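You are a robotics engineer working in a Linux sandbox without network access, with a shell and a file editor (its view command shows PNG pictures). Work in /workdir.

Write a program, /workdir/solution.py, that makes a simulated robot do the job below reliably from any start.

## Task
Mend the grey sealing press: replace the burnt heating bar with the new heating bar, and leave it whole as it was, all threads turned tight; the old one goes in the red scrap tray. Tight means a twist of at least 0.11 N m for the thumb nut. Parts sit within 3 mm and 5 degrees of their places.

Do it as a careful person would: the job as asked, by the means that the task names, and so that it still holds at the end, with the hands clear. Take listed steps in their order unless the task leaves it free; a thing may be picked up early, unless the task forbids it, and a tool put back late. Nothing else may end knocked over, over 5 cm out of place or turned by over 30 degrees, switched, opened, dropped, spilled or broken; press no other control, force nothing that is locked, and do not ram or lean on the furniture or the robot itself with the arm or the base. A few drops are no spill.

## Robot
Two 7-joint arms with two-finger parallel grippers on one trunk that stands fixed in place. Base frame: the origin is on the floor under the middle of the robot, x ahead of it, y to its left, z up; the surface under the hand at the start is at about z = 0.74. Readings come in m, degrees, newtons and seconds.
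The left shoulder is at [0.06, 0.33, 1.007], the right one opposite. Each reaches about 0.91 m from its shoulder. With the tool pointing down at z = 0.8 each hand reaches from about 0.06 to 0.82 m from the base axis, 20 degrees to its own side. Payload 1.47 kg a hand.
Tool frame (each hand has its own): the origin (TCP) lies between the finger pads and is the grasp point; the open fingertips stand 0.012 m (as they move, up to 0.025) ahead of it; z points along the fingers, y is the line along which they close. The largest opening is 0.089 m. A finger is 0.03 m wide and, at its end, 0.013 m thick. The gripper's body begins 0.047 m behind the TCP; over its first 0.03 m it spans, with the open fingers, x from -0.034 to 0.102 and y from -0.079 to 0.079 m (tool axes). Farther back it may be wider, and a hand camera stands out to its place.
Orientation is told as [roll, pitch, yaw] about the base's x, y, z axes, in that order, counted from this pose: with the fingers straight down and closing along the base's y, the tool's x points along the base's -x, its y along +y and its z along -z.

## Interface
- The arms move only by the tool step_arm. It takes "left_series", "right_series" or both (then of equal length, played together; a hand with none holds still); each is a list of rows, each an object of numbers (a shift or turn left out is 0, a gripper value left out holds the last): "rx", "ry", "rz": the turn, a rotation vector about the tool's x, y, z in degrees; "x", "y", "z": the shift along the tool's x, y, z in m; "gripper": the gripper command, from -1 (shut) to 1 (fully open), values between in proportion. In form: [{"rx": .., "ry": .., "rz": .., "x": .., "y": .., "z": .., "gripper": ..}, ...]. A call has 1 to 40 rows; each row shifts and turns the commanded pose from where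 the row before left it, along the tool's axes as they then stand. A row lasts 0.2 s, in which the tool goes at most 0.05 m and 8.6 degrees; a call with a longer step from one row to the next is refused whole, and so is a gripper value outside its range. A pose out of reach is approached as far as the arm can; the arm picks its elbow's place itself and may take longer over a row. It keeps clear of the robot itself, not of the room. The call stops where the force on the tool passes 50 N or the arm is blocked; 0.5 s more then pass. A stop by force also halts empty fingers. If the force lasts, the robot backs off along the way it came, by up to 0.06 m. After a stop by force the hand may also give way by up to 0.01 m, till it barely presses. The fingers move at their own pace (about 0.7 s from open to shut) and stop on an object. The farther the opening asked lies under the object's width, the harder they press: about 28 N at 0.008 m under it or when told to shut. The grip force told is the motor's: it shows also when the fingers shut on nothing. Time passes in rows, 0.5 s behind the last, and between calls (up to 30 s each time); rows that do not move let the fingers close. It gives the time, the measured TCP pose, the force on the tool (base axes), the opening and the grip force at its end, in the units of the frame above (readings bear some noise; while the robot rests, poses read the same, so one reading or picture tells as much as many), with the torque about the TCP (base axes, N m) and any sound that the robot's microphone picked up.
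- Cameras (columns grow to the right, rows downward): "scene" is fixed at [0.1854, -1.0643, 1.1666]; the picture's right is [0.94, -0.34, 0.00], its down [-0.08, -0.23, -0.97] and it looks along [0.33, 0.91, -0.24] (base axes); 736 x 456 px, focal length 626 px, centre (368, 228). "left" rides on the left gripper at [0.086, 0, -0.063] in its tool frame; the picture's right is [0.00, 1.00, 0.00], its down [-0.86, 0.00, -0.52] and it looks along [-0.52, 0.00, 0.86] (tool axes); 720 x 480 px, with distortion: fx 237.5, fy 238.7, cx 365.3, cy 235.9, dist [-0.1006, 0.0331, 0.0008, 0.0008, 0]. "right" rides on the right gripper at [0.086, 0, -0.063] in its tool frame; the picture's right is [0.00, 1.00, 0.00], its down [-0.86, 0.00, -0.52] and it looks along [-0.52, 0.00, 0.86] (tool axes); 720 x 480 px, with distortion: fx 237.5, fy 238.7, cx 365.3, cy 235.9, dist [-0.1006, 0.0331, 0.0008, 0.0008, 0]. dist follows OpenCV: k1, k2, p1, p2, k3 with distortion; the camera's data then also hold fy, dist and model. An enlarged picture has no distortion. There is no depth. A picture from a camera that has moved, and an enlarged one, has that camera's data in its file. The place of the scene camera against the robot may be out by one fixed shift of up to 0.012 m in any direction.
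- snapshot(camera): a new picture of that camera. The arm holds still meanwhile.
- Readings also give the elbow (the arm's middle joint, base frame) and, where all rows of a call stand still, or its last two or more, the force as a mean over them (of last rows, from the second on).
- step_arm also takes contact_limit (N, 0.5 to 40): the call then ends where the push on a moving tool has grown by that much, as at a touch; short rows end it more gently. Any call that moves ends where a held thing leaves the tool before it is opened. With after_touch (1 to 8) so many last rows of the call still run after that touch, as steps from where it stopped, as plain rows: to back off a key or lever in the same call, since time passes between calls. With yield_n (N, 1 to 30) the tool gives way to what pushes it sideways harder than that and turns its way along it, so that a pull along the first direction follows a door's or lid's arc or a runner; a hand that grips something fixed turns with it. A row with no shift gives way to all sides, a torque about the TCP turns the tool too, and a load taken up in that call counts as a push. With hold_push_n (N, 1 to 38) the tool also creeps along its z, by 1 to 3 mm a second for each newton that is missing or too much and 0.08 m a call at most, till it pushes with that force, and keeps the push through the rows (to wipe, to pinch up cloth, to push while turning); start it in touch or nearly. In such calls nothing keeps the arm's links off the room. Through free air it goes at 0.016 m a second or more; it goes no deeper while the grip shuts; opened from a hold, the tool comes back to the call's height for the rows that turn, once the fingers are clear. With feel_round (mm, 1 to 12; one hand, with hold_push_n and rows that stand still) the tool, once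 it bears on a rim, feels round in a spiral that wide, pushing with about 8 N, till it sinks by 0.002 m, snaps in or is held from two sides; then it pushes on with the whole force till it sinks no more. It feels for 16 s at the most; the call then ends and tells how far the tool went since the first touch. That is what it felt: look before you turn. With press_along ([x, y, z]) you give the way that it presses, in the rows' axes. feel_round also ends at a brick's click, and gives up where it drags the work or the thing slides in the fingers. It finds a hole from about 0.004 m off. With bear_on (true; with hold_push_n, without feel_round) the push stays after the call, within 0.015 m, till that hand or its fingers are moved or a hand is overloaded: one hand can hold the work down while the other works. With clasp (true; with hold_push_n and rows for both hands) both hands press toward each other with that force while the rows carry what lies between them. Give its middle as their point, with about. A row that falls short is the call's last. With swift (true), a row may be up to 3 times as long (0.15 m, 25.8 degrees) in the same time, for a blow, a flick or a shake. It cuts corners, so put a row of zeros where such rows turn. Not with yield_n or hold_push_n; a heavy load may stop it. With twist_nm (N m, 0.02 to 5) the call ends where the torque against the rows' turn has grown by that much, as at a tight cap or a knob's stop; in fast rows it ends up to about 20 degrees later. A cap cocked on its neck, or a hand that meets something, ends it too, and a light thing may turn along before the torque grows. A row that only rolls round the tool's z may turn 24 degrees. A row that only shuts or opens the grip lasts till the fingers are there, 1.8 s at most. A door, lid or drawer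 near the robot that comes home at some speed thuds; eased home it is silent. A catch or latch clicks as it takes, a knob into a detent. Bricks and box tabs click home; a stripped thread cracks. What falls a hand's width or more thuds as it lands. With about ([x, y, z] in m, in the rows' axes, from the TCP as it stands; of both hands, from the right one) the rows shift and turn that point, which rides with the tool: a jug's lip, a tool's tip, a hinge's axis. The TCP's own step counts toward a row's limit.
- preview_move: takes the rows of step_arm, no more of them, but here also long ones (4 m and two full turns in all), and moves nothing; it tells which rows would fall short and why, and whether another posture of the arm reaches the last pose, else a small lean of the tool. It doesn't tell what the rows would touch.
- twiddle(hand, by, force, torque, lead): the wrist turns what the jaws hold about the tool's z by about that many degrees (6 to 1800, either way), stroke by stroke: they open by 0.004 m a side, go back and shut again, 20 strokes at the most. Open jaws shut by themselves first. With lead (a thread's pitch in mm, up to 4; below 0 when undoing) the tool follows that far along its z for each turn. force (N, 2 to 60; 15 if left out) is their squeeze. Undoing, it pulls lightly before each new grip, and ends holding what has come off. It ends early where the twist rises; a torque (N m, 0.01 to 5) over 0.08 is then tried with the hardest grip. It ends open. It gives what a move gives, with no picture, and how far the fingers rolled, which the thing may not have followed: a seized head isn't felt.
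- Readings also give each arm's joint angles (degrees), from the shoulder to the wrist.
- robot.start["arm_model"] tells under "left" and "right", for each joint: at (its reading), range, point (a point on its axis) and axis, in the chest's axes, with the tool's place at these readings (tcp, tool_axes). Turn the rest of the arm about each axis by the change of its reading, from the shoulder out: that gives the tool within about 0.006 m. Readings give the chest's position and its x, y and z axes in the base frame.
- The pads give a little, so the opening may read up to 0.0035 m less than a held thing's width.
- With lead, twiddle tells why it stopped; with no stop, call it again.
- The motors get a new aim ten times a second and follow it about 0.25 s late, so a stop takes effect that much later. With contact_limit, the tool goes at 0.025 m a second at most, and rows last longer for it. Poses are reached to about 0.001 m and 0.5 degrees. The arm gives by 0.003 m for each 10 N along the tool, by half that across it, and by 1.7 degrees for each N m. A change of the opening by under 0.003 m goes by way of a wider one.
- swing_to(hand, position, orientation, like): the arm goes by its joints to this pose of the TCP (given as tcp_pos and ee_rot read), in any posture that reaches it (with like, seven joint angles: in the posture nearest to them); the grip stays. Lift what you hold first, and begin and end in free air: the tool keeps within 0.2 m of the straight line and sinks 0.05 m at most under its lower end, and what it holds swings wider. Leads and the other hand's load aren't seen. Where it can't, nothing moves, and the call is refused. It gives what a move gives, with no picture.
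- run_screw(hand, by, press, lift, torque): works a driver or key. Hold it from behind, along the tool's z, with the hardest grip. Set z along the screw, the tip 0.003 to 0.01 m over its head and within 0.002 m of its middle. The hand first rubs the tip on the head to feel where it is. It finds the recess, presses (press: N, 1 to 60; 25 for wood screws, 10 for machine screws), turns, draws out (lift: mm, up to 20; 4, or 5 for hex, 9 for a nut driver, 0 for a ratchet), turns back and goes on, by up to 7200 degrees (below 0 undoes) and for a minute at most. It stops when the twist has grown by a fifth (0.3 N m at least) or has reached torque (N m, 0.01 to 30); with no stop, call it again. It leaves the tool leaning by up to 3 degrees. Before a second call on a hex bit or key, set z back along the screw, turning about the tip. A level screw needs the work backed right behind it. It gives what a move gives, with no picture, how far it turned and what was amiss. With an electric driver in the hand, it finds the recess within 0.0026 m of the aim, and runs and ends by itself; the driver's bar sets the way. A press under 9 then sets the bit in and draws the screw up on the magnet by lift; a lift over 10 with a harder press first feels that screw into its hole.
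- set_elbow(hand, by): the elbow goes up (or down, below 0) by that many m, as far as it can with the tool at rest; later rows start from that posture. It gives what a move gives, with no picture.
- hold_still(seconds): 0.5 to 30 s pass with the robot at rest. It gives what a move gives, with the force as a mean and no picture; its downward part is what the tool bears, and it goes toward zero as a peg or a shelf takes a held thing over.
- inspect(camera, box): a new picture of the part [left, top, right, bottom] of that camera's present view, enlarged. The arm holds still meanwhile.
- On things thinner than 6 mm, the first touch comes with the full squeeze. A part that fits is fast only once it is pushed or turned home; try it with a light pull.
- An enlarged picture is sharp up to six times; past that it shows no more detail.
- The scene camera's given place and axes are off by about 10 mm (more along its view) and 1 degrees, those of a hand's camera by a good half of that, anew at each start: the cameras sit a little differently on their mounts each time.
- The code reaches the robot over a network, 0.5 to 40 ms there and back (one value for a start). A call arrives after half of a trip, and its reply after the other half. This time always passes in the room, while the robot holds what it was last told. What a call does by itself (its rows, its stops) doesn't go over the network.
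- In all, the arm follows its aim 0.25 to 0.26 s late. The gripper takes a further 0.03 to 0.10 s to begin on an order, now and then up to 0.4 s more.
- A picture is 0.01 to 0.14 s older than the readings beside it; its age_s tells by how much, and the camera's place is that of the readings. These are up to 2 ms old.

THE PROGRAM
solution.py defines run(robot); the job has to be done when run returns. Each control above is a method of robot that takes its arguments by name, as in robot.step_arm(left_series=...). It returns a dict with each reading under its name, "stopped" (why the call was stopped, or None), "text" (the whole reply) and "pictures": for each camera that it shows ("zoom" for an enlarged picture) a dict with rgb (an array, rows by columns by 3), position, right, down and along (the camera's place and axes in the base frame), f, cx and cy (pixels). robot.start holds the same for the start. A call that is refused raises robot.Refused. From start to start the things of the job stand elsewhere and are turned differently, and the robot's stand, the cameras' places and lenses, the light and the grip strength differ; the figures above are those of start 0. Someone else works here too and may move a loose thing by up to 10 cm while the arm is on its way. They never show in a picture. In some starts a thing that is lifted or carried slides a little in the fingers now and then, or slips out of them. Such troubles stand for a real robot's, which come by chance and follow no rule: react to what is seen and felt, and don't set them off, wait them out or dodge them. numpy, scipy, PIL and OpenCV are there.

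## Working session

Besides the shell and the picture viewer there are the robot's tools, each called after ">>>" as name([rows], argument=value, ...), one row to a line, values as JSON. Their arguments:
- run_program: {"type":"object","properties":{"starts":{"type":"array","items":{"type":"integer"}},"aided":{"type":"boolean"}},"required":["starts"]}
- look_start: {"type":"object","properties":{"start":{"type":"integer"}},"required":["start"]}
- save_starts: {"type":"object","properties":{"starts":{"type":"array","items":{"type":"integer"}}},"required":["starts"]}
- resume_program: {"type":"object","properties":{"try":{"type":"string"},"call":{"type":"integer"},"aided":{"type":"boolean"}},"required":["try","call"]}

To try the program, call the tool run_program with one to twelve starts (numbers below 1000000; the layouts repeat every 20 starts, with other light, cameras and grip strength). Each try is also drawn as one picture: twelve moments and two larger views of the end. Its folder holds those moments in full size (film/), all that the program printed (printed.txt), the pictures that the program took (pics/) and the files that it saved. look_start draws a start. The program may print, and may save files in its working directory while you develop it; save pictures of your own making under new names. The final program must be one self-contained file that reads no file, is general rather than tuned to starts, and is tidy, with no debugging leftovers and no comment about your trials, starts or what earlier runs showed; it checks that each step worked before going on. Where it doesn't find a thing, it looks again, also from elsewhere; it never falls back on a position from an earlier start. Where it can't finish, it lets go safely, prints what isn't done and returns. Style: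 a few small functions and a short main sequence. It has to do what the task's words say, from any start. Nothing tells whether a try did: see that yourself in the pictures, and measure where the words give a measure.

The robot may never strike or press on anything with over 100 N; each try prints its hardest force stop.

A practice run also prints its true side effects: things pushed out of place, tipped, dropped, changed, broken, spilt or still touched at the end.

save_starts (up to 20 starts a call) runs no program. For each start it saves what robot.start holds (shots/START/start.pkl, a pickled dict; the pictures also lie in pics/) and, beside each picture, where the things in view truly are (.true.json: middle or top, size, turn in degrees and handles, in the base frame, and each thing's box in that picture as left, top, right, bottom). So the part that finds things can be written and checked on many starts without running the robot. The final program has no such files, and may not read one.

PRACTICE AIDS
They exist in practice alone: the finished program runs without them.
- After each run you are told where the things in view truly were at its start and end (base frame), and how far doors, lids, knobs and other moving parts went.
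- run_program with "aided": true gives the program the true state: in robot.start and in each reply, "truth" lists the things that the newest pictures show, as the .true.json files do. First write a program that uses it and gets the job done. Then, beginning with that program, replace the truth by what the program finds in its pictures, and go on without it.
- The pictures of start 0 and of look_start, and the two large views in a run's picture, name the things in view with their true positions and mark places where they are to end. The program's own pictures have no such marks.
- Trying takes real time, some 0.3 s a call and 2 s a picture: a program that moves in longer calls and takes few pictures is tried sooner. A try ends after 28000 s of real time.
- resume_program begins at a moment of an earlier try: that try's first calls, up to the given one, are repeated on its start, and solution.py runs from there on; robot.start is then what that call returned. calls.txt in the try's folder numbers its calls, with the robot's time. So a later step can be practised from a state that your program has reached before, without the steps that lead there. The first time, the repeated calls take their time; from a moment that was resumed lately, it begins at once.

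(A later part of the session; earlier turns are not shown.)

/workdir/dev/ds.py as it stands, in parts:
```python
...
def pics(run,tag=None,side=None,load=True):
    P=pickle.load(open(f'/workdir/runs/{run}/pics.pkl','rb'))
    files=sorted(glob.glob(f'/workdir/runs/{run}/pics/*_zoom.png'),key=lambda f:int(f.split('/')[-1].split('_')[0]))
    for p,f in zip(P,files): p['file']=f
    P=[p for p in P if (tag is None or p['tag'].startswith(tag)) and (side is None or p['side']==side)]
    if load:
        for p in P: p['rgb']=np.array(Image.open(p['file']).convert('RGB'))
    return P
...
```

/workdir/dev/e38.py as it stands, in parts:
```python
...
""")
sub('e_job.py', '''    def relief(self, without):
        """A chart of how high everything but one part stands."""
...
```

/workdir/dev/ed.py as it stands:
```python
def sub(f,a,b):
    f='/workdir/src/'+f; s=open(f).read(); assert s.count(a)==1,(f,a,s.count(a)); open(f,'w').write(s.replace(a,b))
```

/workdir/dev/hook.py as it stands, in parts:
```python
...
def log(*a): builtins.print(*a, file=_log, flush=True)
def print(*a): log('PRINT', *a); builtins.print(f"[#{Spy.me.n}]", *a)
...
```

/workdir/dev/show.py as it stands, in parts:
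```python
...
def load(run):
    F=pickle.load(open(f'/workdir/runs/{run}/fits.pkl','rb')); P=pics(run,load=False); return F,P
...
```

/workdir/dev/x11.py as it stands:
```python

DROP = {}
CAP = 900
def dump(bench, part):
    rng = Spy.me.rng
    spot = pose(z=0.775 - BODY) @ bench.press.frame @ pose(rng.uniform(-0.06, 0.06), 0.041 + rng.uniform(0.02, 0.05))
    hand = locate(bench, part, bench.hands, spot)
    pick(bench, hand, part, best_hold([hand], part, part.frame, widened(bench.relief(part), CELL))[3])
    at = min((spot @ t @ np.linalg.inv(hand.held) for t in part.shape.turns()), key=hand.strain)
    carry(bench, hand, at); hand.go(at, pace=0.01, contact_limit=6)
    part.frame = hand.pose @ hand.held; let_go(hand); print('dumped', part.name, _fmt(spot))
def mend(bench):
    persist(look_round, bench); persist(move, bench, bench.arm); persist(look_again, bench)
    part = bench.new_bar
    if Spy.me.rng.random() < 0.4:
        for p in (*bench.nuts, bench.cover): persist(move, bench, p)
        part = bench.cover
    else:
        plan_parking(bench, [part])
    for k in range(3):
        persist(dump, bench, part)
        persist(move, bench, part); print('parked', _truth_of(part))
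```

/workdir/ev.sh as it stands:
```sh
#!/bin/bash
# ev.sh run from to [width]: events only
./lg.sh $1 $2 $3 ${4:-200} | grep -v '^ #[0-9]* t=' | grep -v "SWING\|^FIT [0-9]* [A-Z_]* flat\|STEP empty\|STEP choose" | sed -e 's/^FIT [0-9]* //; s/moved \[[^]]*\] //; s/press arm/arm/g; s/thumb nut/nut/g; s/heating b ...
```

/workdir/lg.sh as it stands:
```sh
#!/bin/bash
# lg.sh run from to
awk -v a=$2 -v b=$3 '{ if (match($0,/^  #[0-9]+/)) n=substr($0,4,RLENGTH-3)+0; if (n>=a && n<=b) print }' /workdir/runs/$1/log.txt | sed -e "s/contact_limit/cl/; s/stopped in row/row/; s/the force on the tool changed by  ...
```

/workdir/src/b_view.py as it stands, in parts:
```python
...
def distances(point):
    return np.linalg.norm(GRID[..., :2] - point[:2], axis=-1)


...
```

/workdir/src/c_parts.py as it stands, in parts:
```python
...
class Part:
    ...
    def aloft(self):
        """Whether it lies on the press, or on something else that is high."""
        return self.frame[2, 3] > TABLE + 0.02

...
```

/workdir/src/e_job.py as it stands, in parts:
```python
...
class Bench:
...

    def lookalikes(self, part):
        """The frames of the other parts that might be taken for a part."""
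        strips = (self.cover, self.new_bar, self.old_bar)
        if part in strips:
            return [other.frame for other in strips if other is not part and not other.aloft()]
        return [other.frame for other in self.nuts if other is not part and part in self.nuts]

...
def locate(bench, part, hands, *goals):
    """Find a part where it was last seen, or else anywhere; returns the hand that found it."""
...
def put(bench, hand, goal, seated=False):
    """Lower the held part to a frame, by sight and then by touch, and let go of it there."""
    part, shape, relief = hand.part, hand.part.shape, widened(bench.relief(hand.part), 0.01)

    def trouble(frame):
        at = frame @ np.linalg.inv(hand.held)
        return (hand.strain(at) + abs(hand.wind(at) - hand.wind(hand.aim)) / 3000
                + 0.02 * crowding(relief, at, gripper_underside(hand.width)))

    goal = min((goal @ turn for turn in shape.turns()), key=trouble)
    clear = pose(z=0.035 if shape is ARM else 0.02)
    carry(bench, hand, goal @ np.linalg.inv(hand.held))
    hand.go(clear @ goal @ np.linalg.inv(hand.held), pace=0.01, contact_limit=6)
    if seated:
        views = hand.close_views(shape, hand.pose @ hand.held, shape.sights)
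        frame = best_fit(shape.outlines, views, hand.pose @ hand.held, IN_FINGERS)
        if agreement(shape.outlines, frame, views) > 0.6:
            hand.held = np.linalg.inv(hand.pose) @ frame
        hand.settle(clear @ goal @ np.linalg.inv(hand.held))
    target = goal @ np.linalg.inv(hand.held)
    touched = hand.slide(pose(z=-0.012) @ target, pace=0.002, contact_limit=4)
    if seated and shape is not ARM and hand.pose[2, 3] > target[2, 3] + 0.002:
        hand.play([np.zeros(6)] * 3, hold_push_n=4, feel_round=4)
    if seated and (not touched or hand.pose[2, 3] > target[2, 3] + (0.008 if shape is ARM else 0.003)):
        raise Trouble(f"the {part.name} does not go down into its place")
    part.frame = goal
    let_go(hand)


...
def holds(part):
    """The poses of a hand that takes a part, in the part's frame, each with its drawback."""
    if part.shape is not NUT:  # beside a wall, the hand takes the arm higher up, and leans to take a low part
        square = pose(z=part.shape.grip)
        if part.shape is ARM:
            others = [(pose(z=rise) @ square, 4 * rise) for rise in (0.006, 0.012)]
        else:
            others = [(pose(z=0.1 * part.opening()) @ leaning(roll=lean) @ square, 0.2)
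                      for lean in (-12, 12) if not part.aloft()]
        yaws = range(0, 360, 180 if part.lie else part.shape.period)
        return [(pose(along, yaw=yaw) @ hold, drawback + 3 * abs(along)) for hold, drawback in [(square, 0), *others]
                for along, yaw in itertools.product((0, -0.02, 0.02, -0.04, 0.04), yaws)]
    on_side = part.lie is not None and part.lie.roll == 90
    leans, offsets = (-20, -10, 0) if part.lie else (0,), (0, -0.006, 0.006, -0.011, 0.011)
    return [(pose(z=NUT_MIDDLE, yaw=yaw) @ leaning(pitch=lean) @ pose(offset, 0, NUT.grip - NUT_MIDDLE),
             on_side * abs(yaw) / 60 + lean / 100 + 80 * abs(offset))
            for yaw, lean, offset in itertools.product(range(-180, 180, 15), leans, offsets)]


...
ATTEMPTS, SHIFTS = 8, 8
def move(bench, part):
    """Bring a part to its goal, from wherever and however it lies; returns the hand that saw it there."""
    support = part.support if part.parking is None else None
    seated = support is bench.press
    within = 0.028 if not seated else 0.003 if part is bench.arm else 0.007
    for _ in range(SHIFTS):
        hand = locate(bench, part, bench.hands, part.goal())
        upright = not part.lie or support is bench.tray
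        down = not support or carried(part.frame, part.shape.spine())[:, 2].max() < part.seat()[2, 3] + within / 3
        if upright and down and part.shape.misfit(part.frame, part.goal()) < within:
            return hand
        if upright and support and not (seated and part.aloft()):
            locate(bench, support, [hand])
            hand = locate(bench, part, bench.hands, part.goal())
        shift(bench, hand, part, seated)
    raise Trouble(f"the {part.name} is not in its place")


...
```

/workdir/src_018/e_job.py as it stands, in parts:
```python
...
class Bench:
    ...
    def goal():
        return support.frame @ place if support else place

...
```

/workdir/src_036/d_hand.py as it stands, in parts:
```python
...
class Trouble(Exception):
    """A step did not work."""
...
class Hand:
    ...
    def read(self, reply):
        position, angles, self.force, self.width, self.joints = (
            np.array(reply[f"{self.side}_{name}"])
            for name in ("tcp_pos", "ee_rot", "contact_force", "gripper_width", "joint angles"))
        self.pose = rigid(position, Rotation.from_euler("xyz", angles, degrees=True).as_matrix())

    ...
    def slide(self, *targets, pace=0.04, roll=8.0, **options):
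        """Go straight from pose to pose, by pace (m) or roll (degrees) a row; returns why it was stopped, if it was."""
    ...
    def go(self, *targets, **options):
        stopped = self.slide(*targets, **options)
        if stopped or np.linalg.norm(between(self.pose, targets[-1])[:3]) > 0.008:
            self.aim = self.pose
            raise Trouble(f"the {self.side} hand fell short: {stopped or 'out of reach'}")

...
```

```bash
cd /workdir; ./ev.sh 037_start310 150 500 215 | awk '/^[A-Z_]* (loose|hand)/{k=$1; if (k==p) next; p=k; print; next} {p=""; print}' | grep -v "^HOME\|^NUT\|STEP peer" | head -50; ./lg.sh 037_start310 200 212 200 | grep -v ^FIT; ./lg.sh 037_start319 128 139 200 | grep -v ^FIT; ./lg.sh 037_start306 230 242 200 | grep -v ^FIT
```

```text
PRINT dumped new bar [474.6 11.2 775.] [91.5]
STEP move #159 t=255.2 ['new bar [475.6 11.5 774.5] [0. 0.2 91.6]']
NEW_BAR loose [476. 9.4 774.6] [0. 0.2 92.9] agree [0.0, 0.05] [([0.475, 0.011, 0.744], -88.0, 0)]
SEARCH new bar [50, 51] 0.50 None [476 14 740] 89 | 0.21 None [474 8 752] 92 | 0.14 None [470 40 792] 36
NEW_BAR loose [475.5 12. 740.3] [0.2 -0.3 91.7] agree [1.0, 1.0] [([0.475, 0.011, 0.744], -88.0, 0)]
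STEP rake #182 t=281.1 ['new bar [475.6 11.9 740.] [91.6]']
NEW_BAR loose [465.3 34.4 739.] [-0. 0.2 91.7] agree [1.0, 1.0] [([0.465, 0.034, 0.744], -88.0, 0)]
STEP pick #202 t=317.6 ['left', 'new bar [465.2 34.8 740.] [91.7]', '[459.6 34.6 769.2] [-12. -0. 91.7]']
PRINT the fingers missed the new bar; trying again
STEP move #215 t=342.9 ['new bar [465.2 34.8 740.] [91.7]']
NEW_BAR loose [465.2 34.8 740.] [91.7] agree [0.0, 0.0] [([0.486, 0.033, 0.744], -88.0, 0)]
STEP rake #224 t=354.2 ['new bar [485.6 33.7 740.] [91.6]']
NEW_BAR loose [464.3 53.7 739.6] [0.1 0. 92.3] agree [1.0, 0.97] [([0.464, 0.053, 0.744], -88.0, 0)]
STEP pick #244 t=391.6 ['left', 'new bar [464.3 53.9 740.] [92.3]', '[458.7 53.6 769.2] [-12. -0. 92.3]']
PRINT the fingers missed the new bar; trying again
STEP move #258 t=417.4 ['new bar [464.3 53.9 740.] [92.3]']
NEW_BAR loose [463. 54.5 740.] [92.3] agree [0.0, 0.0] [([0.486, 0.054, 0.744], -88.0, 0)]
STEP rake #267 t=427.5 ['new bar [485.6 54.9 740.] [92.3]']
NEW_BAR loose [461.6 76.9 741.7] [-0. 0.4 91.7] agree [0.17, 0.11] [([0.467, 0.071, 0.744], -88.0, 0)]
STEP pick #287 t=466.4 ['left', 'new bar [467.2 71.2 740.] [92.4]', '[461.6 71. 769.2] [-12. -0. 92.4]']
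PRINT the fingers missed the new bar; trying again
STEP move #302 t=493.2 ['new bar [467.2 71.2 740.] [92.4]']
NEW_BAR loose [467.5 70.4 740.2] [0. 0.1 91.1] agree [0.0, 0.11] [([0.482, 0.07, 0.744], -84.0, 0)]
STEP rake #311 t=504.9 ['new bar [482. 70.8 740.] [96.]']
NEW_BAR loose [468.6 98.3 738.8] [96.7] agree [0.14, 0.11] [([0.472, 0.092, 0.744], -84.0, 0)]
STEP pick #331 t=543.6 ['left', 'new bar [471.9 92.7 740.] [96.]', '[466.3 92.2 769.2] [-12. -0. 96.]']
PRINT the fingers missed the new bar; trying again
STEP move #344 t=568.9 ['new bar [471.9 92.7 740.] [96.]']
NEW_BAR loose [470.8 95.8 740.2] [96.1] agree [0.16, 0.09] [([0.478, 0.092, 0.744], -84.0, 0)]
STEP rake #353 t=579.0 ['new bar [477.4 92.5 740.] [96.]']
NEW_BAR loose [466.4 115.4 739.3] [0. 0.2 96.1] agree [1.0, 1.0] [([0.466, 0.115, 0.744], -84.0, 0)]
STEP pick #373 t=616.1 ['left', 'new bar [466.3 115.6 740.] [96.2]', '[465. 75.3 769.2] [-12. -0. 96.2]']
PRINT the fingers missed the new bar; trying again
STEP move #385 t=641.7 ['new bar [466.3 115.6 740.] [96.2]']
NEW_BAR loose [469.3 114.6 737.9] [0.2 -0.8 95.1] agree [0.19, 0.98] [([0.472, 0.115, 0.744], -83.0, 0)]
STEP rake #394 t=652.0 ['new bar [472.3 115. 740.] [97.3]']
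NEW_BAR loose [468. 144.4 739.2] [0. -0.1 97.3] agree [0.0, 0.0] [([0.473, 0.13, 0.744], -83.0, 0)]
STEP pick #414 t=688.1 ['left', 'new bar [472.8 130.5 740.] [97.3]', '[462.1 169.5 769.2] [-12. -0. 97.3]']
PRINT the fingers missed the new bar; trying again
STEP move #427 t=713.4 ['new bar [472.8 130.5 740.] [97.3]']
NEW_BAR loose [474.5 129. 739.5] [0. -0.1 97.8] agree [0.16, 0.0] [([0.491, 0.13, 0.744], -89.0, 0)]
SEARCH new bar [104, 105] 0.39 None [492 134 740] 89 | 0.26 None [488 134 752] 92 | 0.23 None [464 124 792] 147
NEW_BAR loose [491.6 130.2 739.2] [0.2 0.1 91.] agree [1.0, 0.97] [([0.491, 0.13, 0.744], -89.0, 0)]
STEP rake #453 t=752.1 ['new bar [491.6 130.5 740.] [91.]']
NEW_BAR loose [491.2 157.9 740.] [91.1] agree [0.12, 0.09] [([0.493, 0.15, 0.744], -89.0, 0)]
STEP pick #473 t=790.2 ['right', 'new bar [493.1 150.9 740.] [91.3]', '[492.3 190.9 767.] [-88.7]']
STEP put #482 t=804.6 ['right', '[478. -252. 740.] [175.]']
NEW_BAR loose [478.5 -251.9 739.1] [-0.4 -0.3 -4.8] agree [1.0, 0.98] [([0.478, -0.252, 0.744], 175.0, 0)]
PRINT parked [([0.478, -0.252, 0.744], 175.0, 0)]
 #203 t=322.3 r 14 p=[0.362 -0.4464 1.0608] r=[0.2 0. -60.] F=[-0.6 0.1 -1.1] Tz=0.01 w=0.0886 q=[-2.8 -31.6 -13.9] 
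 #204 t=325.9 l 15 p=[0.4595 0.0347 0.8979] r=[-11.7 0. 91.7] F=[-0.6 -0.2 -0.9] Tz=0.01 w=0.0888 q=[-8. 6.4 47.6] 
 #205 t=327.1 l 1 g p=[0.4595 0.0352 0.8979] r=[-11.7 0.1 91.6] F=[0.9 -0.6 -0.3] Tz=0.01 w=0.0276 q=[-8. 6.3 47.5] 
 #206 t=331.8 l 11 {'cl': 10} p=[0.4594 0.0357 0.7924] r=[-11.7 0.1 91.6] F=[-0.1 0.6 0.6] Tz=0.0 w=0.0276 q=[-1.3 22. 38.7] 
 #207 t=332.5 l 1 p=[0.4593 0.036 0.792] r=[-11.7 0.1 91.6] F=[-0.3 0.6 -0.1] Tz=-0.02 w=0.0276 q=[-1.3 22.1 38.7] 
 #208 t=333.3 l 1 p=[0.4599 0.0348 0.7934] r=[-12.2 -0.1 91.6] F=[-0.8 -0.4 -0.1] Tz=-0.04 w=0.0276 q=[-0.8 21.9 38.5] 
 #209 t=335.6 l 7 {'cl': 6} p=[0.4591 0.0353 0.7692] r=[-12.1 -0.1 91.7] F=[0.4 -0.2 0.9] Tz=-0.03 w=0.0276 q=[1.9 25.3 34.9] STOP row 7 (left hand): force
 #210 t=336.3 l 1 p=[0.4588 0.0355 0.7701] r=[-12.1 -0.1 91.7] F=[0.4 0.1 -1.] Tz=-0.02 w=0.0276 q=[1.8 25.1 35.1] 
 #211 t=337.5 l 1 g p=[0.4598 0.0354 0.7714] r=[-12.3 -0.1 91.8] F=[1.4 0.5 2.4] Tz=0.02 w=0.0 q=[1.8 24.9 35.1] 
PRINT the fingers missed the new heating bar; trying again
 #212 t=338.6 l 1 g p=[0.4588 0.0352 0.7705] r=[-11.8 0.1 91.8] F=[-0.1 0.2 1.1] Tz=0.0 w=0.0245 q=[1.5 25.2 35.4] 
 #128 t=195.7 l 2 p=[0.5066 0.0316 0.8995] r=[0.4 -0.1 106.2] F=[-0.2 -0.5 0.5] Tz=-0.03 w=0.0887 q=[-4.4 22. 42.8] 
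STEP pick #131 t=196.7 ['left', 'new heating bar [503.8 53.4 740.] [0. 0. 106.2]', '[498.4 51.8 769.2] [-12. 0. 106.2]']
 #132 t=198.1 l 2 p=[0.4971 0.0527 0.8998] r=[-11.8 0.1 106.1] F=[0.7 0.4 0.1] Tz=0.02 w=0.0887 q=[-4.6 11.5 41.7] 
 #133 t=199.2 l 1 g p=[0.4965 0.052 0.8998] r=[-11.8 0.1 106.1] F=[0.2 0.1 0.5] Tz=-0.01 w=0.0277 q=[-4.5 11.5 41.7] 
 #134 t=203.9 l 11 {'cl': 10} p=[0.4972 0.0509 0.7939] r=[-11.7 0.1 106.1] F=[0. -0.1 -0.4] Tz=-0.01 w=0.0277 q=[0.6 25.1 34.8] 
 #135 t=204.7 l 1 p=[0.4973 0.0509 0.7942] r=[-11.8 0.1 106.1] F=[0.3 0.3 -0.4] Tz=0.0 w=0.0277 q=[0.6 25.1 34.9] 
 #136 t=205.4 l 1 p=[0.4975 0.0516 0.7945] r=[-12.3 0.1 106.2] F=[-0.4 0.5 -0.5] Tz=0.01 w=0.0277 q=[1. 24.8 34.5] 
 #137 t=207.3 l 7 {'cl': 6} p=[0.4985 0.053 0.7708] r=[-12.2 0.1 106.2] F=[-0.2 0.1 -0.1] Tz=0.02 w=0.0277 q=[2.8 28. 31.8] 
 #138 t=208.4 l 1 g p=[0.4988 0.053 0.7714] r=[-12.3 0.1 106.3] F=[1. -0.4 1.8] Tz=0.03 w=0.0 q=[2.8 27.9 31.8] 
PRINT the fingers missed the new heating bar; trying again
 #139 t=209.6 l 1 g p=[0.4986 0.0535 0.7704] r=[-12.3 0. 106.3] F=[-0.9 0.3 -0.2] Tz=0.0 w=0.0247 q=[2.9 28. 31.7] 
 #230 t=348.8 l 2 p=[0.5347 0.0037 0.9014] r=[0.1 0.1 87.3] F=[-0.2 0. 0.6] Tz=0.01 w=0.0888 q=[11.3 26.1 27.6] 
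STEP pick #233 t=349.8 ['left', 'new heating bar [538.3 26.8 740.] [-0. 0. -91.]', '[533.4 66.9 769.2] [-12. -0. 89.]']
 #234 t=351.4 l 2 p=[0.5351 0.0689 0.8979] r=[-12. -0.1 89.2] F=[0.2 -0.8 -0.3] Tz=0.0 w=0.0888 q=[6.4 12.6 25.2] 
 #235 t=352.7 l 1 g p=[0.535 0.0687 0.8981] r=[-11.9 0. 89.1] F=[0.3 0.9 0.1] Tz=0.0 w=0.0276 q=[6.4 12.6 25.3] 
 #236 t=357.5 l 11 {'cl': 10} p=[0.5344 0.0664 0.7959] r=[-11.9 0. 89.1] F=[-0.5 -0.1 -0.3] Tz=-0.01 w=0.0276 q=[10.7 24.1 19.5] 
 #237 t=358.2 l 1 p=[0.5342 0.0666 0.7959] r=[-11.9 0. 89.1] F=[-0.2 -0.4 0.] Tz=0.02 w=0.0276 q=[10.7 24.1 19.5] 
 #238 t=358.9 l 1 p=[0.5332 0.0657 0.796] r=[-11.9 0. 89.1] F=[0.4 0.1 -0.4] Tz=-0.03 w=0.0276 q=[10.8 24. 19.5] 
 #239 t=359.6 l 1 p=[0.533 0.0668 0.7946] r=[-11.9 0. 88.6] F=[-0.3 0.3 -0.1] Tz=0.01 w=0.0276 q=[10.6 24. 19.5] 
 #240 t=361.6 l 7 {'cl': 6} p=[0.5336 0.0665 0.7688] r=[-12. 0. 88.6] F=[-0.4 0.1 -1.1] Tz=-0.01 w=0.0276 q=[12.3 27.5 17.2] 
 #241 t=362.9 l 1 g p=[0.5338 0.0655 0.7715] r=[-12.1 0. 88.5] F=[-0.6 -0.5 4.8] Tz=0.0 w=0.0 q=[12.3 27.2 17.3] 
PRINT the fingers missed the new heating bar; trying again
 #242 t=364.5 l 1 g p=[0.5336 0.0656 0.7715] r=[-12. 0. 88.6] F=[-0.5 0. -0.5] Tz=0.01 w=0.0247 q=[12.3 27.3 17.4] 
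```

```bash
cd /workdir/dev; cat > m1.py <<'E'
import pickle,os,numpy as np,re
for run in sorted(os.listdir('/workdir/runs')):
    f=f'/workdir/runs/{run}/pics.pkl'
    if not os.path.exists(f) or int(run[:3])<17: continue
    try: P=pickle.load(open(f,'rb'))
    except Exception: continue
    last={}
    steps=[(int(m.group(2)),m.group(1),m.group(3)[:40]) for m in re.finditer(r'STEP (\w+) #(\d+) t=\S+ (.*)',open(f'/workdir/runs/{run}/log.txt').read())]
    for p in P:
        for t in p.get('truth') or []:
            if t['name'] in ('red scrap tray','card rest','grey press body','cone carrier') and 'centre' in t:
                c=np.array(t['centre'])
                if t['name'] in last and np.linalg.norm(c-last[t['name']][0])>0.02:
                    n0=last[t['name']][1]
                    print(run,t['name'],last[t['name']][0],'->',c,t['yaw'],'calls',n0,p['n'],[(s[1],s[2][:28]) for s in steps if n0-10<=s[0]<=p['n']][-3:])
                last[t['name']]=(c,p['n'])
E
python m1.py; cd ..; ./lg.sh 037_start317 176 240 190 | grep -v "^FIT\|SEARCH" | head -70
```

```text
023_start100 cone carrier [0.56  0.326 0.782] -> [0.57  0.358 0.782] -108.0 calls 84 94 []
030_start228 red scrap tray [0.432 0.001 0.751] -> [ 0.46  -0.014  0.751] -111.0 calls 79 92 [('rake', "['press arm lie 90 [558.6 -6"), ('peer', "['right', 'press arm lie 90 ")]
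031_start228 red scrap tray [0.432 0.001 0.751] -> [ 0.455 -0.011  0.751] -108.0 calls 79 92 [('rake', "['press arm lie 90 [551.6 -5"), ('peer', "['right', 'press arm lie 90 ")]
032_start244 card rest [0.501 0.157 0.746] -> [0.517 0.061 0.746] -68.0 calls 169 183 [('rake', "['press arm lie 90 [538.3 -4"), ('peer', "['right', 'press arm lie 90 ")]
032_start245 red scrap tray [ 0.436 -0.017  0.751] -> [ 0.416 -0.024  0.751] -93.0 calls 26 44 [('pick', "['right', 'press arm [619.4 "), ('put', "['right', '[ 598. -262.  740"), ('move', "['press arm [510.2  90.6 813")]
032_start251 red scrap tray [ 0.387 -0.117  0.751] -> [ 0.353 -0.112  0.751] -94.0 calls 390 409 [('pick', "['right', 'press arm [ 476.7"), ('put', "['right', '[ 585.3 -103.3  8"), ('move', "['press arm [ 482.7 -113.8  ")]
033_start254 red scrap tray [ 0.411 -0.138  0.751] -> [ 0.356 -0.139  0.751] -108.0 calls 491 504 [('rake', "['burnt heating bar [ 519.3 ")]
033_start256 red scrap tray [ 0.381 -0.155  0.751] -> [ 0.399 -0.17   0.751] -91.0 calls 547 561 [('rake', "['burnt heating bar lie 90 ["), ('peer', "['right', 'burnt heating bar")]
033_start256 red scrap tray [ 0.399 -0.17   0.751] -> [ 0.416 -0.185  0.751] -93.0 calls 615 628 [('rake', "['burnt heating bar lie 90 ["), ('peer', "['right', 'burnt heating bar")]
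033_start256 red scrap tray [ 0.416 -0.185  0.751] -> [ 0.386 -0.188  0.751] -84.0 calls 672 686 [('rake', "['burnt heating bar lie 90 ["), ('peer', "['right', 'burnt heating bar")]
037_start317 red scrap tray [ 0.496 -0.097  0.751] -> [0.447 0.046 0.751] 93.0 calls 279 296 [('pick', "['right', 'new heating bar ["), ('put', "['right', '[466. 126. 740.] ")]
 #179 t=352.2 r 15 p=[0.3604 -0.4485 1.0613] r=[-0.1 0.1 -60.1] F=[0.2 -0.5 -0.5] Tz=0.05 w=0.0884 q=[-17.4 -30.4 -3.1] 
 #180 t=355.9 r 15 p=[0.3924 0.1021 0.8991] r=[-0.1 -0.2 -84.2] F=[0.3 0.2 -0.2] Tz=0.0 w=0.0884 q=[10.6 25.6 48.2] 
 #181 t=357.2 r 1 g p=[0.392 0.1014 0.8986] r=[-0.1 -0.1 -84.2] F=[-1.1 0.4 -0.2] Tz=-0.01 w=0.0283 q=[10.5 25.4 48.2] 
 #182 t=362.3 r 10 {'cl': 10} p=[0.3924 0.1009 0.8036] r=[-0.1 -0.1 -84.2] F=[0.1 0. -0.3] Tz=0.0 w=0.0283 q=[14.1 34.5 42.8] 
 #183 t=363.0 r 1 p=[0.3925 0.1011 0.8038] r=[0. -0.1 -84.2] F=[-0.4 -0.2 0.3] Tz=-0.01 w=0.0283 q=[14.1 34.5 42.7] 
 #184 t=364.9 r 7 {'cl': 6} p=[0.3921 0.1014 0.7785] r=[-0.1 -0.1 -84.2] F=[0.1 -0.5 -1.] Tz=0.02 w=0.0283 q=[15.7 37.2 40.6] 
 #185 t=365.8 r 1 g p=[0.392 0.1013 0.7784] r=[-0.1 -0.2 -84.3] F=[0.3 -0.3 -0.1] Tz=-0.04 w=0.0138 q=[15.7 37.2 40.6] 
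 #186 t=367.7 r 7 {'cl': 14} p=[0.393 0.1011 0.7993] r=[0. -0.1 -84.2] F=[0.1 -0.5 -1.] Tz=0.0 w=0.0138 q=[14.5 34.9 42.2] 
 #187 t=371.2 r 15 p=[0.5594 -0.0357 0.8425] r=[0. 0. -87.] F=[-0.4 0. -0.3] Tz=0.0 w=0.0138 q=[-3.3 35.7 40.8] 
 #188 t=373.4 r 5 {'cl': 6} p=[0.56 -0.0348 0.8012] r=[0. 0. -87.] F=[-0.1 0.3 -0.2] Tz=0.03 w=0.0138 q=[-1.5 39.5 38.2] 
 #189 t=374.4 r 1 g p=[0.559 -0.0348 0.8014] r=[0. 0. -87.] F=[-2.5 -0.1 1.7] Tz=-0.06 w=0.0257 q=[-1.5 39.4 38.2] 
 #190 t=376.1 r 6 p=[0.5605 -0.0354 0.8998] r=[0. 0. -87.] F=[-0.4 -0.8 0.] Tz=-0.01 w=0.026 q=[-3.9 31.2 42.5] 
 #191 t=377.2 r 1 g p=[0.5605 -0.0352 0.9001] r=[0.1 0. -87.] F=[0. -0.3 0.1] Tz=0.03 w=0.0889 q=[-3.9 31.2 42.5] 
PRINT dumped new heating bar [561.2 -36.5 775.] [0. 0. 92.9]
STEP move #191 t=377.2 ['new heating bar [560. -35.7 774.8] [0. 0. 93.]']
 #192 t=378.2 r 2 p=[0.4972 -0.0121 0.8993] r=[0.1 0. -87.] F=[0. -0.2 -1.] Tz=-0.03 w=0.0889 q=[-4.4 23.4 45.8] 
 #196 t=380.4 r 2 p=[0.5581 -0.0092 0.8992] r=[0. 0. -87.] F=[0.6 0.1 0.] Tz=0.02 w=0.0889 q=[0.3 33.5 41.5] 
 #200 t=385.1 r 14 p=[0.5194 -0.1996 1.0802] r=[-0.1 0.3 0.1] F=[0.1 0.3 0.1] Tz=0.01 w=0.0889 q=[-34.2 0. 50.] 
 #202 t=388.8 l 10 p=[0.5207 0.1992 1.0793] r=[0. -0.1 0.1] F=[-0.1 -0.1 0.8] Tz=-0.01 w=0.0891 q=[-15.1 -0.1 31.] 
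 #206 t=395.4 l 10 p=[0.3604 0.45 1.0605] r=[-0.1 0.1 59.8] F=[0.7 -1. -0.6] Tz=0.01 w=0.0891 q=[-35.5 -31. 10.4] 
 #207 t=398.1 r 10 p=[0.3594 -0.451 1.0581] r=[0. 0.3 -60.2] F=[-0.5 -0.4 0.4] Tz=0.03 w=0.0889 q=[-54.6 -34.1 24.1] 
 #208 SWING right [-21.4, -30.3, -0.4, 129.6, -0.2, 80.8, -141.5] [0.3604, -0.4508, 1.06]
 #209 t=402.6 r 13 p=[0.4982 -0.0113 0.8997] r=[0.2 -0.2 -86.8] F=[0.4 -1. 0.2] Tz=-0.03 w=0.0889 q=[1.4 21.6 39.1] 
 #213 t=404.5 r 2 p=[0.5579 -0.0074 0.8999] r=[0.1 0. -86.6] F=[0. 0.2 -0.1] Tz=-0.03 w=0.0889 q=[4.7 31.7 35.7] 
STEP rake #216 t=405.6 ['new heating bar [560.3 -35.6 740.] [0. -0. 92.9]']
 #217 t=410.6 r 16 p=[0.5529 -0.0347 0.9004] r=[-0.2 -0.1 2.9] F=[0.3 -0.1 0.] Tz=0.02 w=0.0889 q=[-8.7 32.5 49.1] 
 #218 t=411.9 r 1 g p=[0.5529 -0.0349 0.9] r=[-0.2 -0.1 2.9] F=[-0.2 0.3 -0.3] Tz=0.01 w=0.0 q=[-8.7 32.4 49.] 
 #219 t=416.2 r 10 {'cl': 6} p=[0.5533 -0.0349 0.8051] r=[-0.3 -0.1 2.9] F=[-0.6 0.5 0.3] Tz=0.02 w=0.0 q=[-5.3 40.2 43.3] 
 #220 t=420.3 r 21 {'cl': 3} p=[0.5538 -0.0344 0.7733] r=[-0.2 -0.1 2.9] F=[-0.1 0.1 -1.3] Tz=0.02 w=0.0 q=[-3.8 43.4 40.9] STOP row 18 (right hand): force
 #221 t=421.1 r 1 p=[0.5541 -0.0341 0.7732] r=[-0.2 -0.1 2.9] F=[-0.3 -0.8 2.9] Tz=0.05 w=0.0 q=[-3.7 43.4 40.9] 
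 #222 t=421.8 r 1 g p=[0.5541 -0.0341 0.7732] r=[-0.2 -0.1 2.9] F=[-0.7 -0.7 3.3] Tz=0.02 w=0.0 q=[-3.7 43.4 40.9] 
 #223 t=425.8 r 40 {'cl': 10} p=[0.5568 -0.0991 0.7733] r=[-0.3 -0.1 2.8] F=[0.3 -0.7 4.] Tz=0.03 w=0.0 q=[-12.4 39. 41.6] STOP row 17 (right hand): force
 #224 t=426.5 r 1 g p=[0.5571 -0.0978 0.7732] r=[-0.3 -0.1 2.8] F=[-0.8 -1.1 5.9] Tz=0.03 w=0.0 q=[-12.2 39.1 41.6] 
 #225 t=428.6 r 8 p=[0.5565 -0.098 0.8974] r=[-0.2 -0.1 2.9] F=[-0.2 -0.4 -0.6] Tz=-0.01 w=0.0 q=[-18.3 27.2 50.5] 
 #226 t=429.9 r 1 g p=[0.5568 -0.0984 0.8976] r=[0.2 0.1 2.9] F=[0.2 -0.5 0.2] Tz=0.02 w=0.0887 q=[-18.6 27.3 50.6] 
 #227 t=433.2 r 14 p=[0.3584 -0.4507 1.0544] r=[0. 0.4 -60.1] F=[1.7 0.1 -0.5] Tz=0.0 w=0.0887 q=[-52.6 -33.8 22.8] 
 #228 SWING right [-21.5, -30.6, -0.1, 129.9, -0.2, 80.5, -141.5] [0.3606, -0.4504, 1.0602]
 #229 t=437.4 r 11 p=[0.5002 -0.0746 0.901] r=[-0.1 0.3 -86.8] F=[0.7 0.7 -1.1] Tz=0.01 w=0.0887 q=[-2.7 13.6 34.7] 
 #233 t=439.3 r 2 p=[0.5603 -0.0719 0.9001] r=[-0.3 0.2 -86.8] F=[-1.6 0.8 -0.3] Tz=0.0 w=0.0887 q=[-0.1 24.5 31.8] 
STEP rake #236 t=440.3 ['new heating bar [565.8 -93.6 740.] [0. -0. 92.5]']
 #237 t=445.6 r 16 p=[0.5593 -0.0928 0.9005] r=[0.1 0. 2.3] F=[-0.4 0.3 0.1] Tz=0.0 w=0.0887 q=[-12.3 25.3 43.6] 
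 #238 t=446.9 r 1 g p=[0.5592 -0.0929 0.9002] r=[0.1 0. 2.3] F=[0.4 -1.2 0.8] Tz=-0.01 w=0.0 q=[-12.3 25.3 43.6] 
 #239 t=451.2 r 10 {'cl': 6} p=[0.5586 -0.0928 0.8059] r=[0.1 0. 2.3] F=[0.7 0. 0.2] Tz=0.02 w=0.0 q=[-8.7 33.8 38.3] 
 #240 t=455.4 r 21 {'cl': 3} p=[0.5592 -0.0929 0.7733] r=[0.1 0. 2.3] F=[-0.2 0.8 0.] Tz=-0.01 w=0.0 q=[-7.1 37.3 36.] STOP row 18 (right hand): force
```

```bash
cd /workdir; ./lg.sh 037_start317 279 292 190 | grep -v "^FIT\|SEARCH"; ./lg.sh 037_start317 417 424 190 | grep -v "^FIT\|SEARCH"; ls runs/037_start317/film | head -20
```

```text
 #280 t=504.2 r 2 p=[0.5778 -0.2441 0.8999] r=[0.2 0.3 -88.2] F=[-0.3 0.5 -0.4] Tz=0.01 w=0.0886 q=[-16.8 15.9 28.3] 
 #281 t=505.4 r 1 g p=[0.578 -0.2439 0.9002] r=[-0.1 0.1 -88.2] F=[0.7 -0.2 0.7] Tz=-0.03 w=0.0275 q=[-16.6 16.2 28.2] 
 #282 t=510.1 r 11 {'cl': 10} p=[0.5783 -0.2432 0.7913] r=[-0.1 0.1 -88.2] F=[0.3 0.7 1.] Tz=0.01 w=0.0275 q=[-13.5 27. 24.2] 
 #283 t=510.9 r 1 p=[0.5784 -0.2431 0.7917] r=[-0.1 0.1 -88.2] F=[0.6 0.2 -0.8] Tz=0.02 w=0.0275 q=[-13.5 27. 24.2] 
 #284 t=512.8 r 7 {'cl': 6} p=[0.5791 -0.2435 0.7665] r=[-0.1 0.1 -88.2] F=[0. 0.2 -0.5] Tz=-0.03 w=0.0275 q=[-12.4 30.2 22.8] 
 #285 t=513.9 r 1 g p=[0.579 -0.2435 0.7673] r=[-0.1 0.1 -88.2] F=[-0.3 0.7 0.9] Tz=0.0 w=0.0142 q=[-12.5 30.1 22.8] 
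 #286 t=515.8 r 7 {'cl': 14} p=[0.5784 -0.243 0.7847] r=[-0.3 -0.9 -88.2] F=[-1. 0.6 -6.8] Tz=0.08 w=0.0142 q=[-12.3 27.9 23.3] 
STEP put #286 t=515.8 ['right', '[466. 126. 740.] [0. 0. 140.]']
 #287 t=521.9 r 28 p=[0.4978 0.0993 0.8361] r=[-0.1 0. -40.] F=[-0.8 0.4 -0.6] Tz=0.0 w=0.0142 q=[17.2 41.1 35.7] 
 #288 t=524.4 r 6 {'cl': 6} p=[0.4989 0.0995 0.7899] r=[0.2 0.7 -40.2] F=[1.1 -1. 3.9] Tz=-0.05 w=0.0142 q=[17.7 45.2 33.9] 
 #289 t=525.5 r 17 {'cl': 4} p=[0.4977 0.1 0.7895] r=[0.1 0.4 -40.] F=[-0.4 0.1 1.9] Tz=0.01 w=0.0142 q=[18. 45.2 33.8] STOP row 3 (right hand): force
 #290 t=526.4 r 1 g p=[0.4971 0.0987 0.7896] r=[-0.1 0. -40.] F=[0.7 -0.8 0.] Tz=-0.04 w=0.026 q=[18.2 45. 33.6] 
 #291 t=528.1 r 6 p=[0.4967 0.0995 0.8991] r=[-0.1 0. -40.] F=[0.3 -0.5 -1.2] Tz=0.04 w=0.026 q=[16.7 36.6 37.6] 
 #292 t=529.4 r 1 g p=[0.4966 0.0997 0.8995] r=[-0.1 0. -40.] F=[0.1 0.2 -0.5] Tz=-0.01 w=0.0887 q=[16.7 36.6 37.6] 
 #417 t=720.5 l 7 {'cl': 14} p=[0.5174 0.0558 0.7897] r=[-12. 0.1 92.8] F=[0.8 0. -0.4] Tz=-0.05 w=0.0148 q=[2.1 26.1 30.6] 
STEP lay_aside #417 t=720.5 ['left', 'new heating bar [523.2 36.6 740.] [0. 0. 92.8]']
STEP choose_parking #417 t=720.5 ['new heating bar [523.2 36.6 740.] [0. 0. 92.8]', '[523.7 37.3 760.2] [0. 0. 92.8]']
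PARK [482. 120. 740.] [0. 0. 135.]
STEP put #417 t=720.5 ['left', '[482. 120. 740.] [0. 0. 135.]']
 #418 t=725.7 l 14 p=[0.4646 0.1288 0.8401] r=[-11.7 0. 135.1] F=[0.2 0.9 0.1] Tz=0.02 w=0.0148 q=[-3. 7.5 33.5] 
 #419 t=728.5 l 6 {'cl': 6} p=[0.4647 0.1288 0.7913] r=[-11.7 0. 135.1] F=[0.5 0.8 0.4] Tz=-0.01 w=0.0148 q=[-0.5 15.1 29.8] STOP row 6 (left hand): force
PRINT the left hand fell short: row 6 (left hand): force
 #420 t=729.2 r 1 g p=[0.358 -0.4511 1.0595] r=[-0.2 0.2 -59.9] F=[0.1 0.2 -0.3] Tz=-0.01 w=0.0889 q=[-27.8 -30.7 4.3] 
 #421 t=731.1 l 7 {'cl': 14} p=[0.4647 0.1289 0.8107] r=[-11.6 0. 135.1] F=[-0.1 0. -1.2] Tz=-0.04 w=0.0148 q=[-1.6 12. 31.4] 
STEP choose_parking #421 t=731.1 ['new heating bar [523.2 36.6 740.] [0. 0. 92.8]', '[482.7 119.4 782.3] [0. 0. 135.1]']
PARK [482. 120. 740.] [0. 0. 135.]
STEP put #421 t=731.1 ['left', '[482. 120. 740.] [0. 0. 135.]']
 #422 t=733.9 l 5 p=[0.4642 0.1294 0.8394] r=[-12.3 -0.2 135.] F=[-0.2 0.5 -0.1] Tz=-0.05 w=0.0148 q=[-2.3 7.6 32.9] 
 #423 t=736.7 l 6 {'cl': 6} p=[0.4643 0.1296 0.7913] r=[-12.2 -0.2 135.] F=[-0.2 -1. 1.] Tz=-0.01 w=0.0148 q=[0.1 15. 29.4] STOP row 6 (left hand): force
PRINT the left hand fell short: row 6 (left hand): force
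 #424 t=737.4 r 1 g p=[0.358 -0.4511 1.0594] r=[-0.2 0.2 -59.9] F=[0.1 -0.9 0.5] Tz=-0.02 w=0.0889 q=[-27.8 -30.7 4.3] 
00_0s.png
01_33s.png
02_77s.png
03_107s.png
04_138s.png
05_175s.png
06_269s.png
07_344s.png
08_429s.png
09_528s.png
10_734s.png
11_853s.png
```

View /workdir/runs/037_start317/film.png

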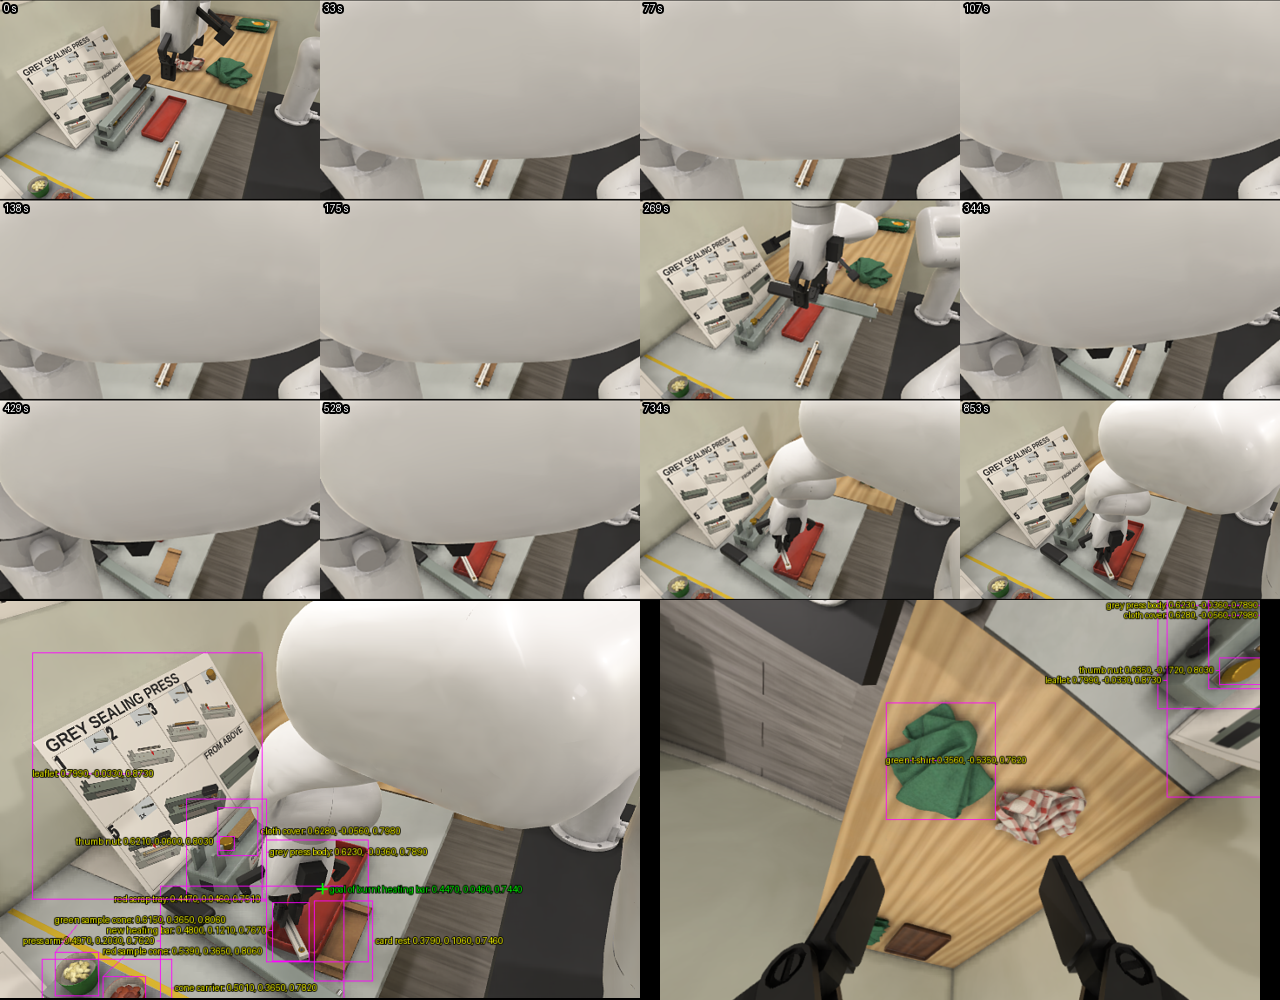

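```bash
cd /workdir/dev; python - <<'E'
from ed import sub
sub('e_job.py','for lean in (-12, 12) if not part.aloft()]','for lean in (-8, 8) if not part.aloft()]')
sub('e_job.py','''    hand.go(clear @ goal @ np.linalg.inv(hand.held), pace=0.01, contact_limit=6)
    if seated:
''','''    if hand.slide(clear @ goal @ np.linalg.inv(hand.held), pace=0.01, contact_limit=6):
        bench.strike_off(goal)
        part.tried += (hand.pose,)
        if seated or len(part.tried) < 3:  # a part that touches early everywhere hangs askew, and is down
            raise Trouble(f"something is in the way of the {part.name}")
    if seated:
''')
sub('e_job.py','''    def lookalikes(self, part):''','''    def strike_off(self, frame):
        """Note that a place is not the bare table that it was."""
        for chart in (self.grey, self.wood):
            chart[distances(frame[:, 3]) < 0.03] = False

    def lookalikes(self, part):''')
sub('e_job.py','''    for _ in range(SHIFTS):
        hand = locate(bench, part, bench.hands, part.goal())
''','''    for _ in range(SHIFTS):
        if support is bench.tray:
            locate(bench, support, bench.hands)
        hand = locate(bench, part, bench.hands, part.goal())
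''')
sub('e_job.py','''        if upright and support and not (seated and part.aloft()):
''','''        if upright and seated and not part.aloft():
''')
E
cd ..; sed -i 's/if Spy.me.rng.random() < 0.4:/if False:/; s/rng.uniform(0.02, 0.05)/rng.uniform(0.03, 0.052)/; s/^CAP = 900/CAP = 450/' dev/x11.py; ./xmk.sh dev/x11.py; awk 'length>120' src/*.py
```

```text
1527 solution.py
```

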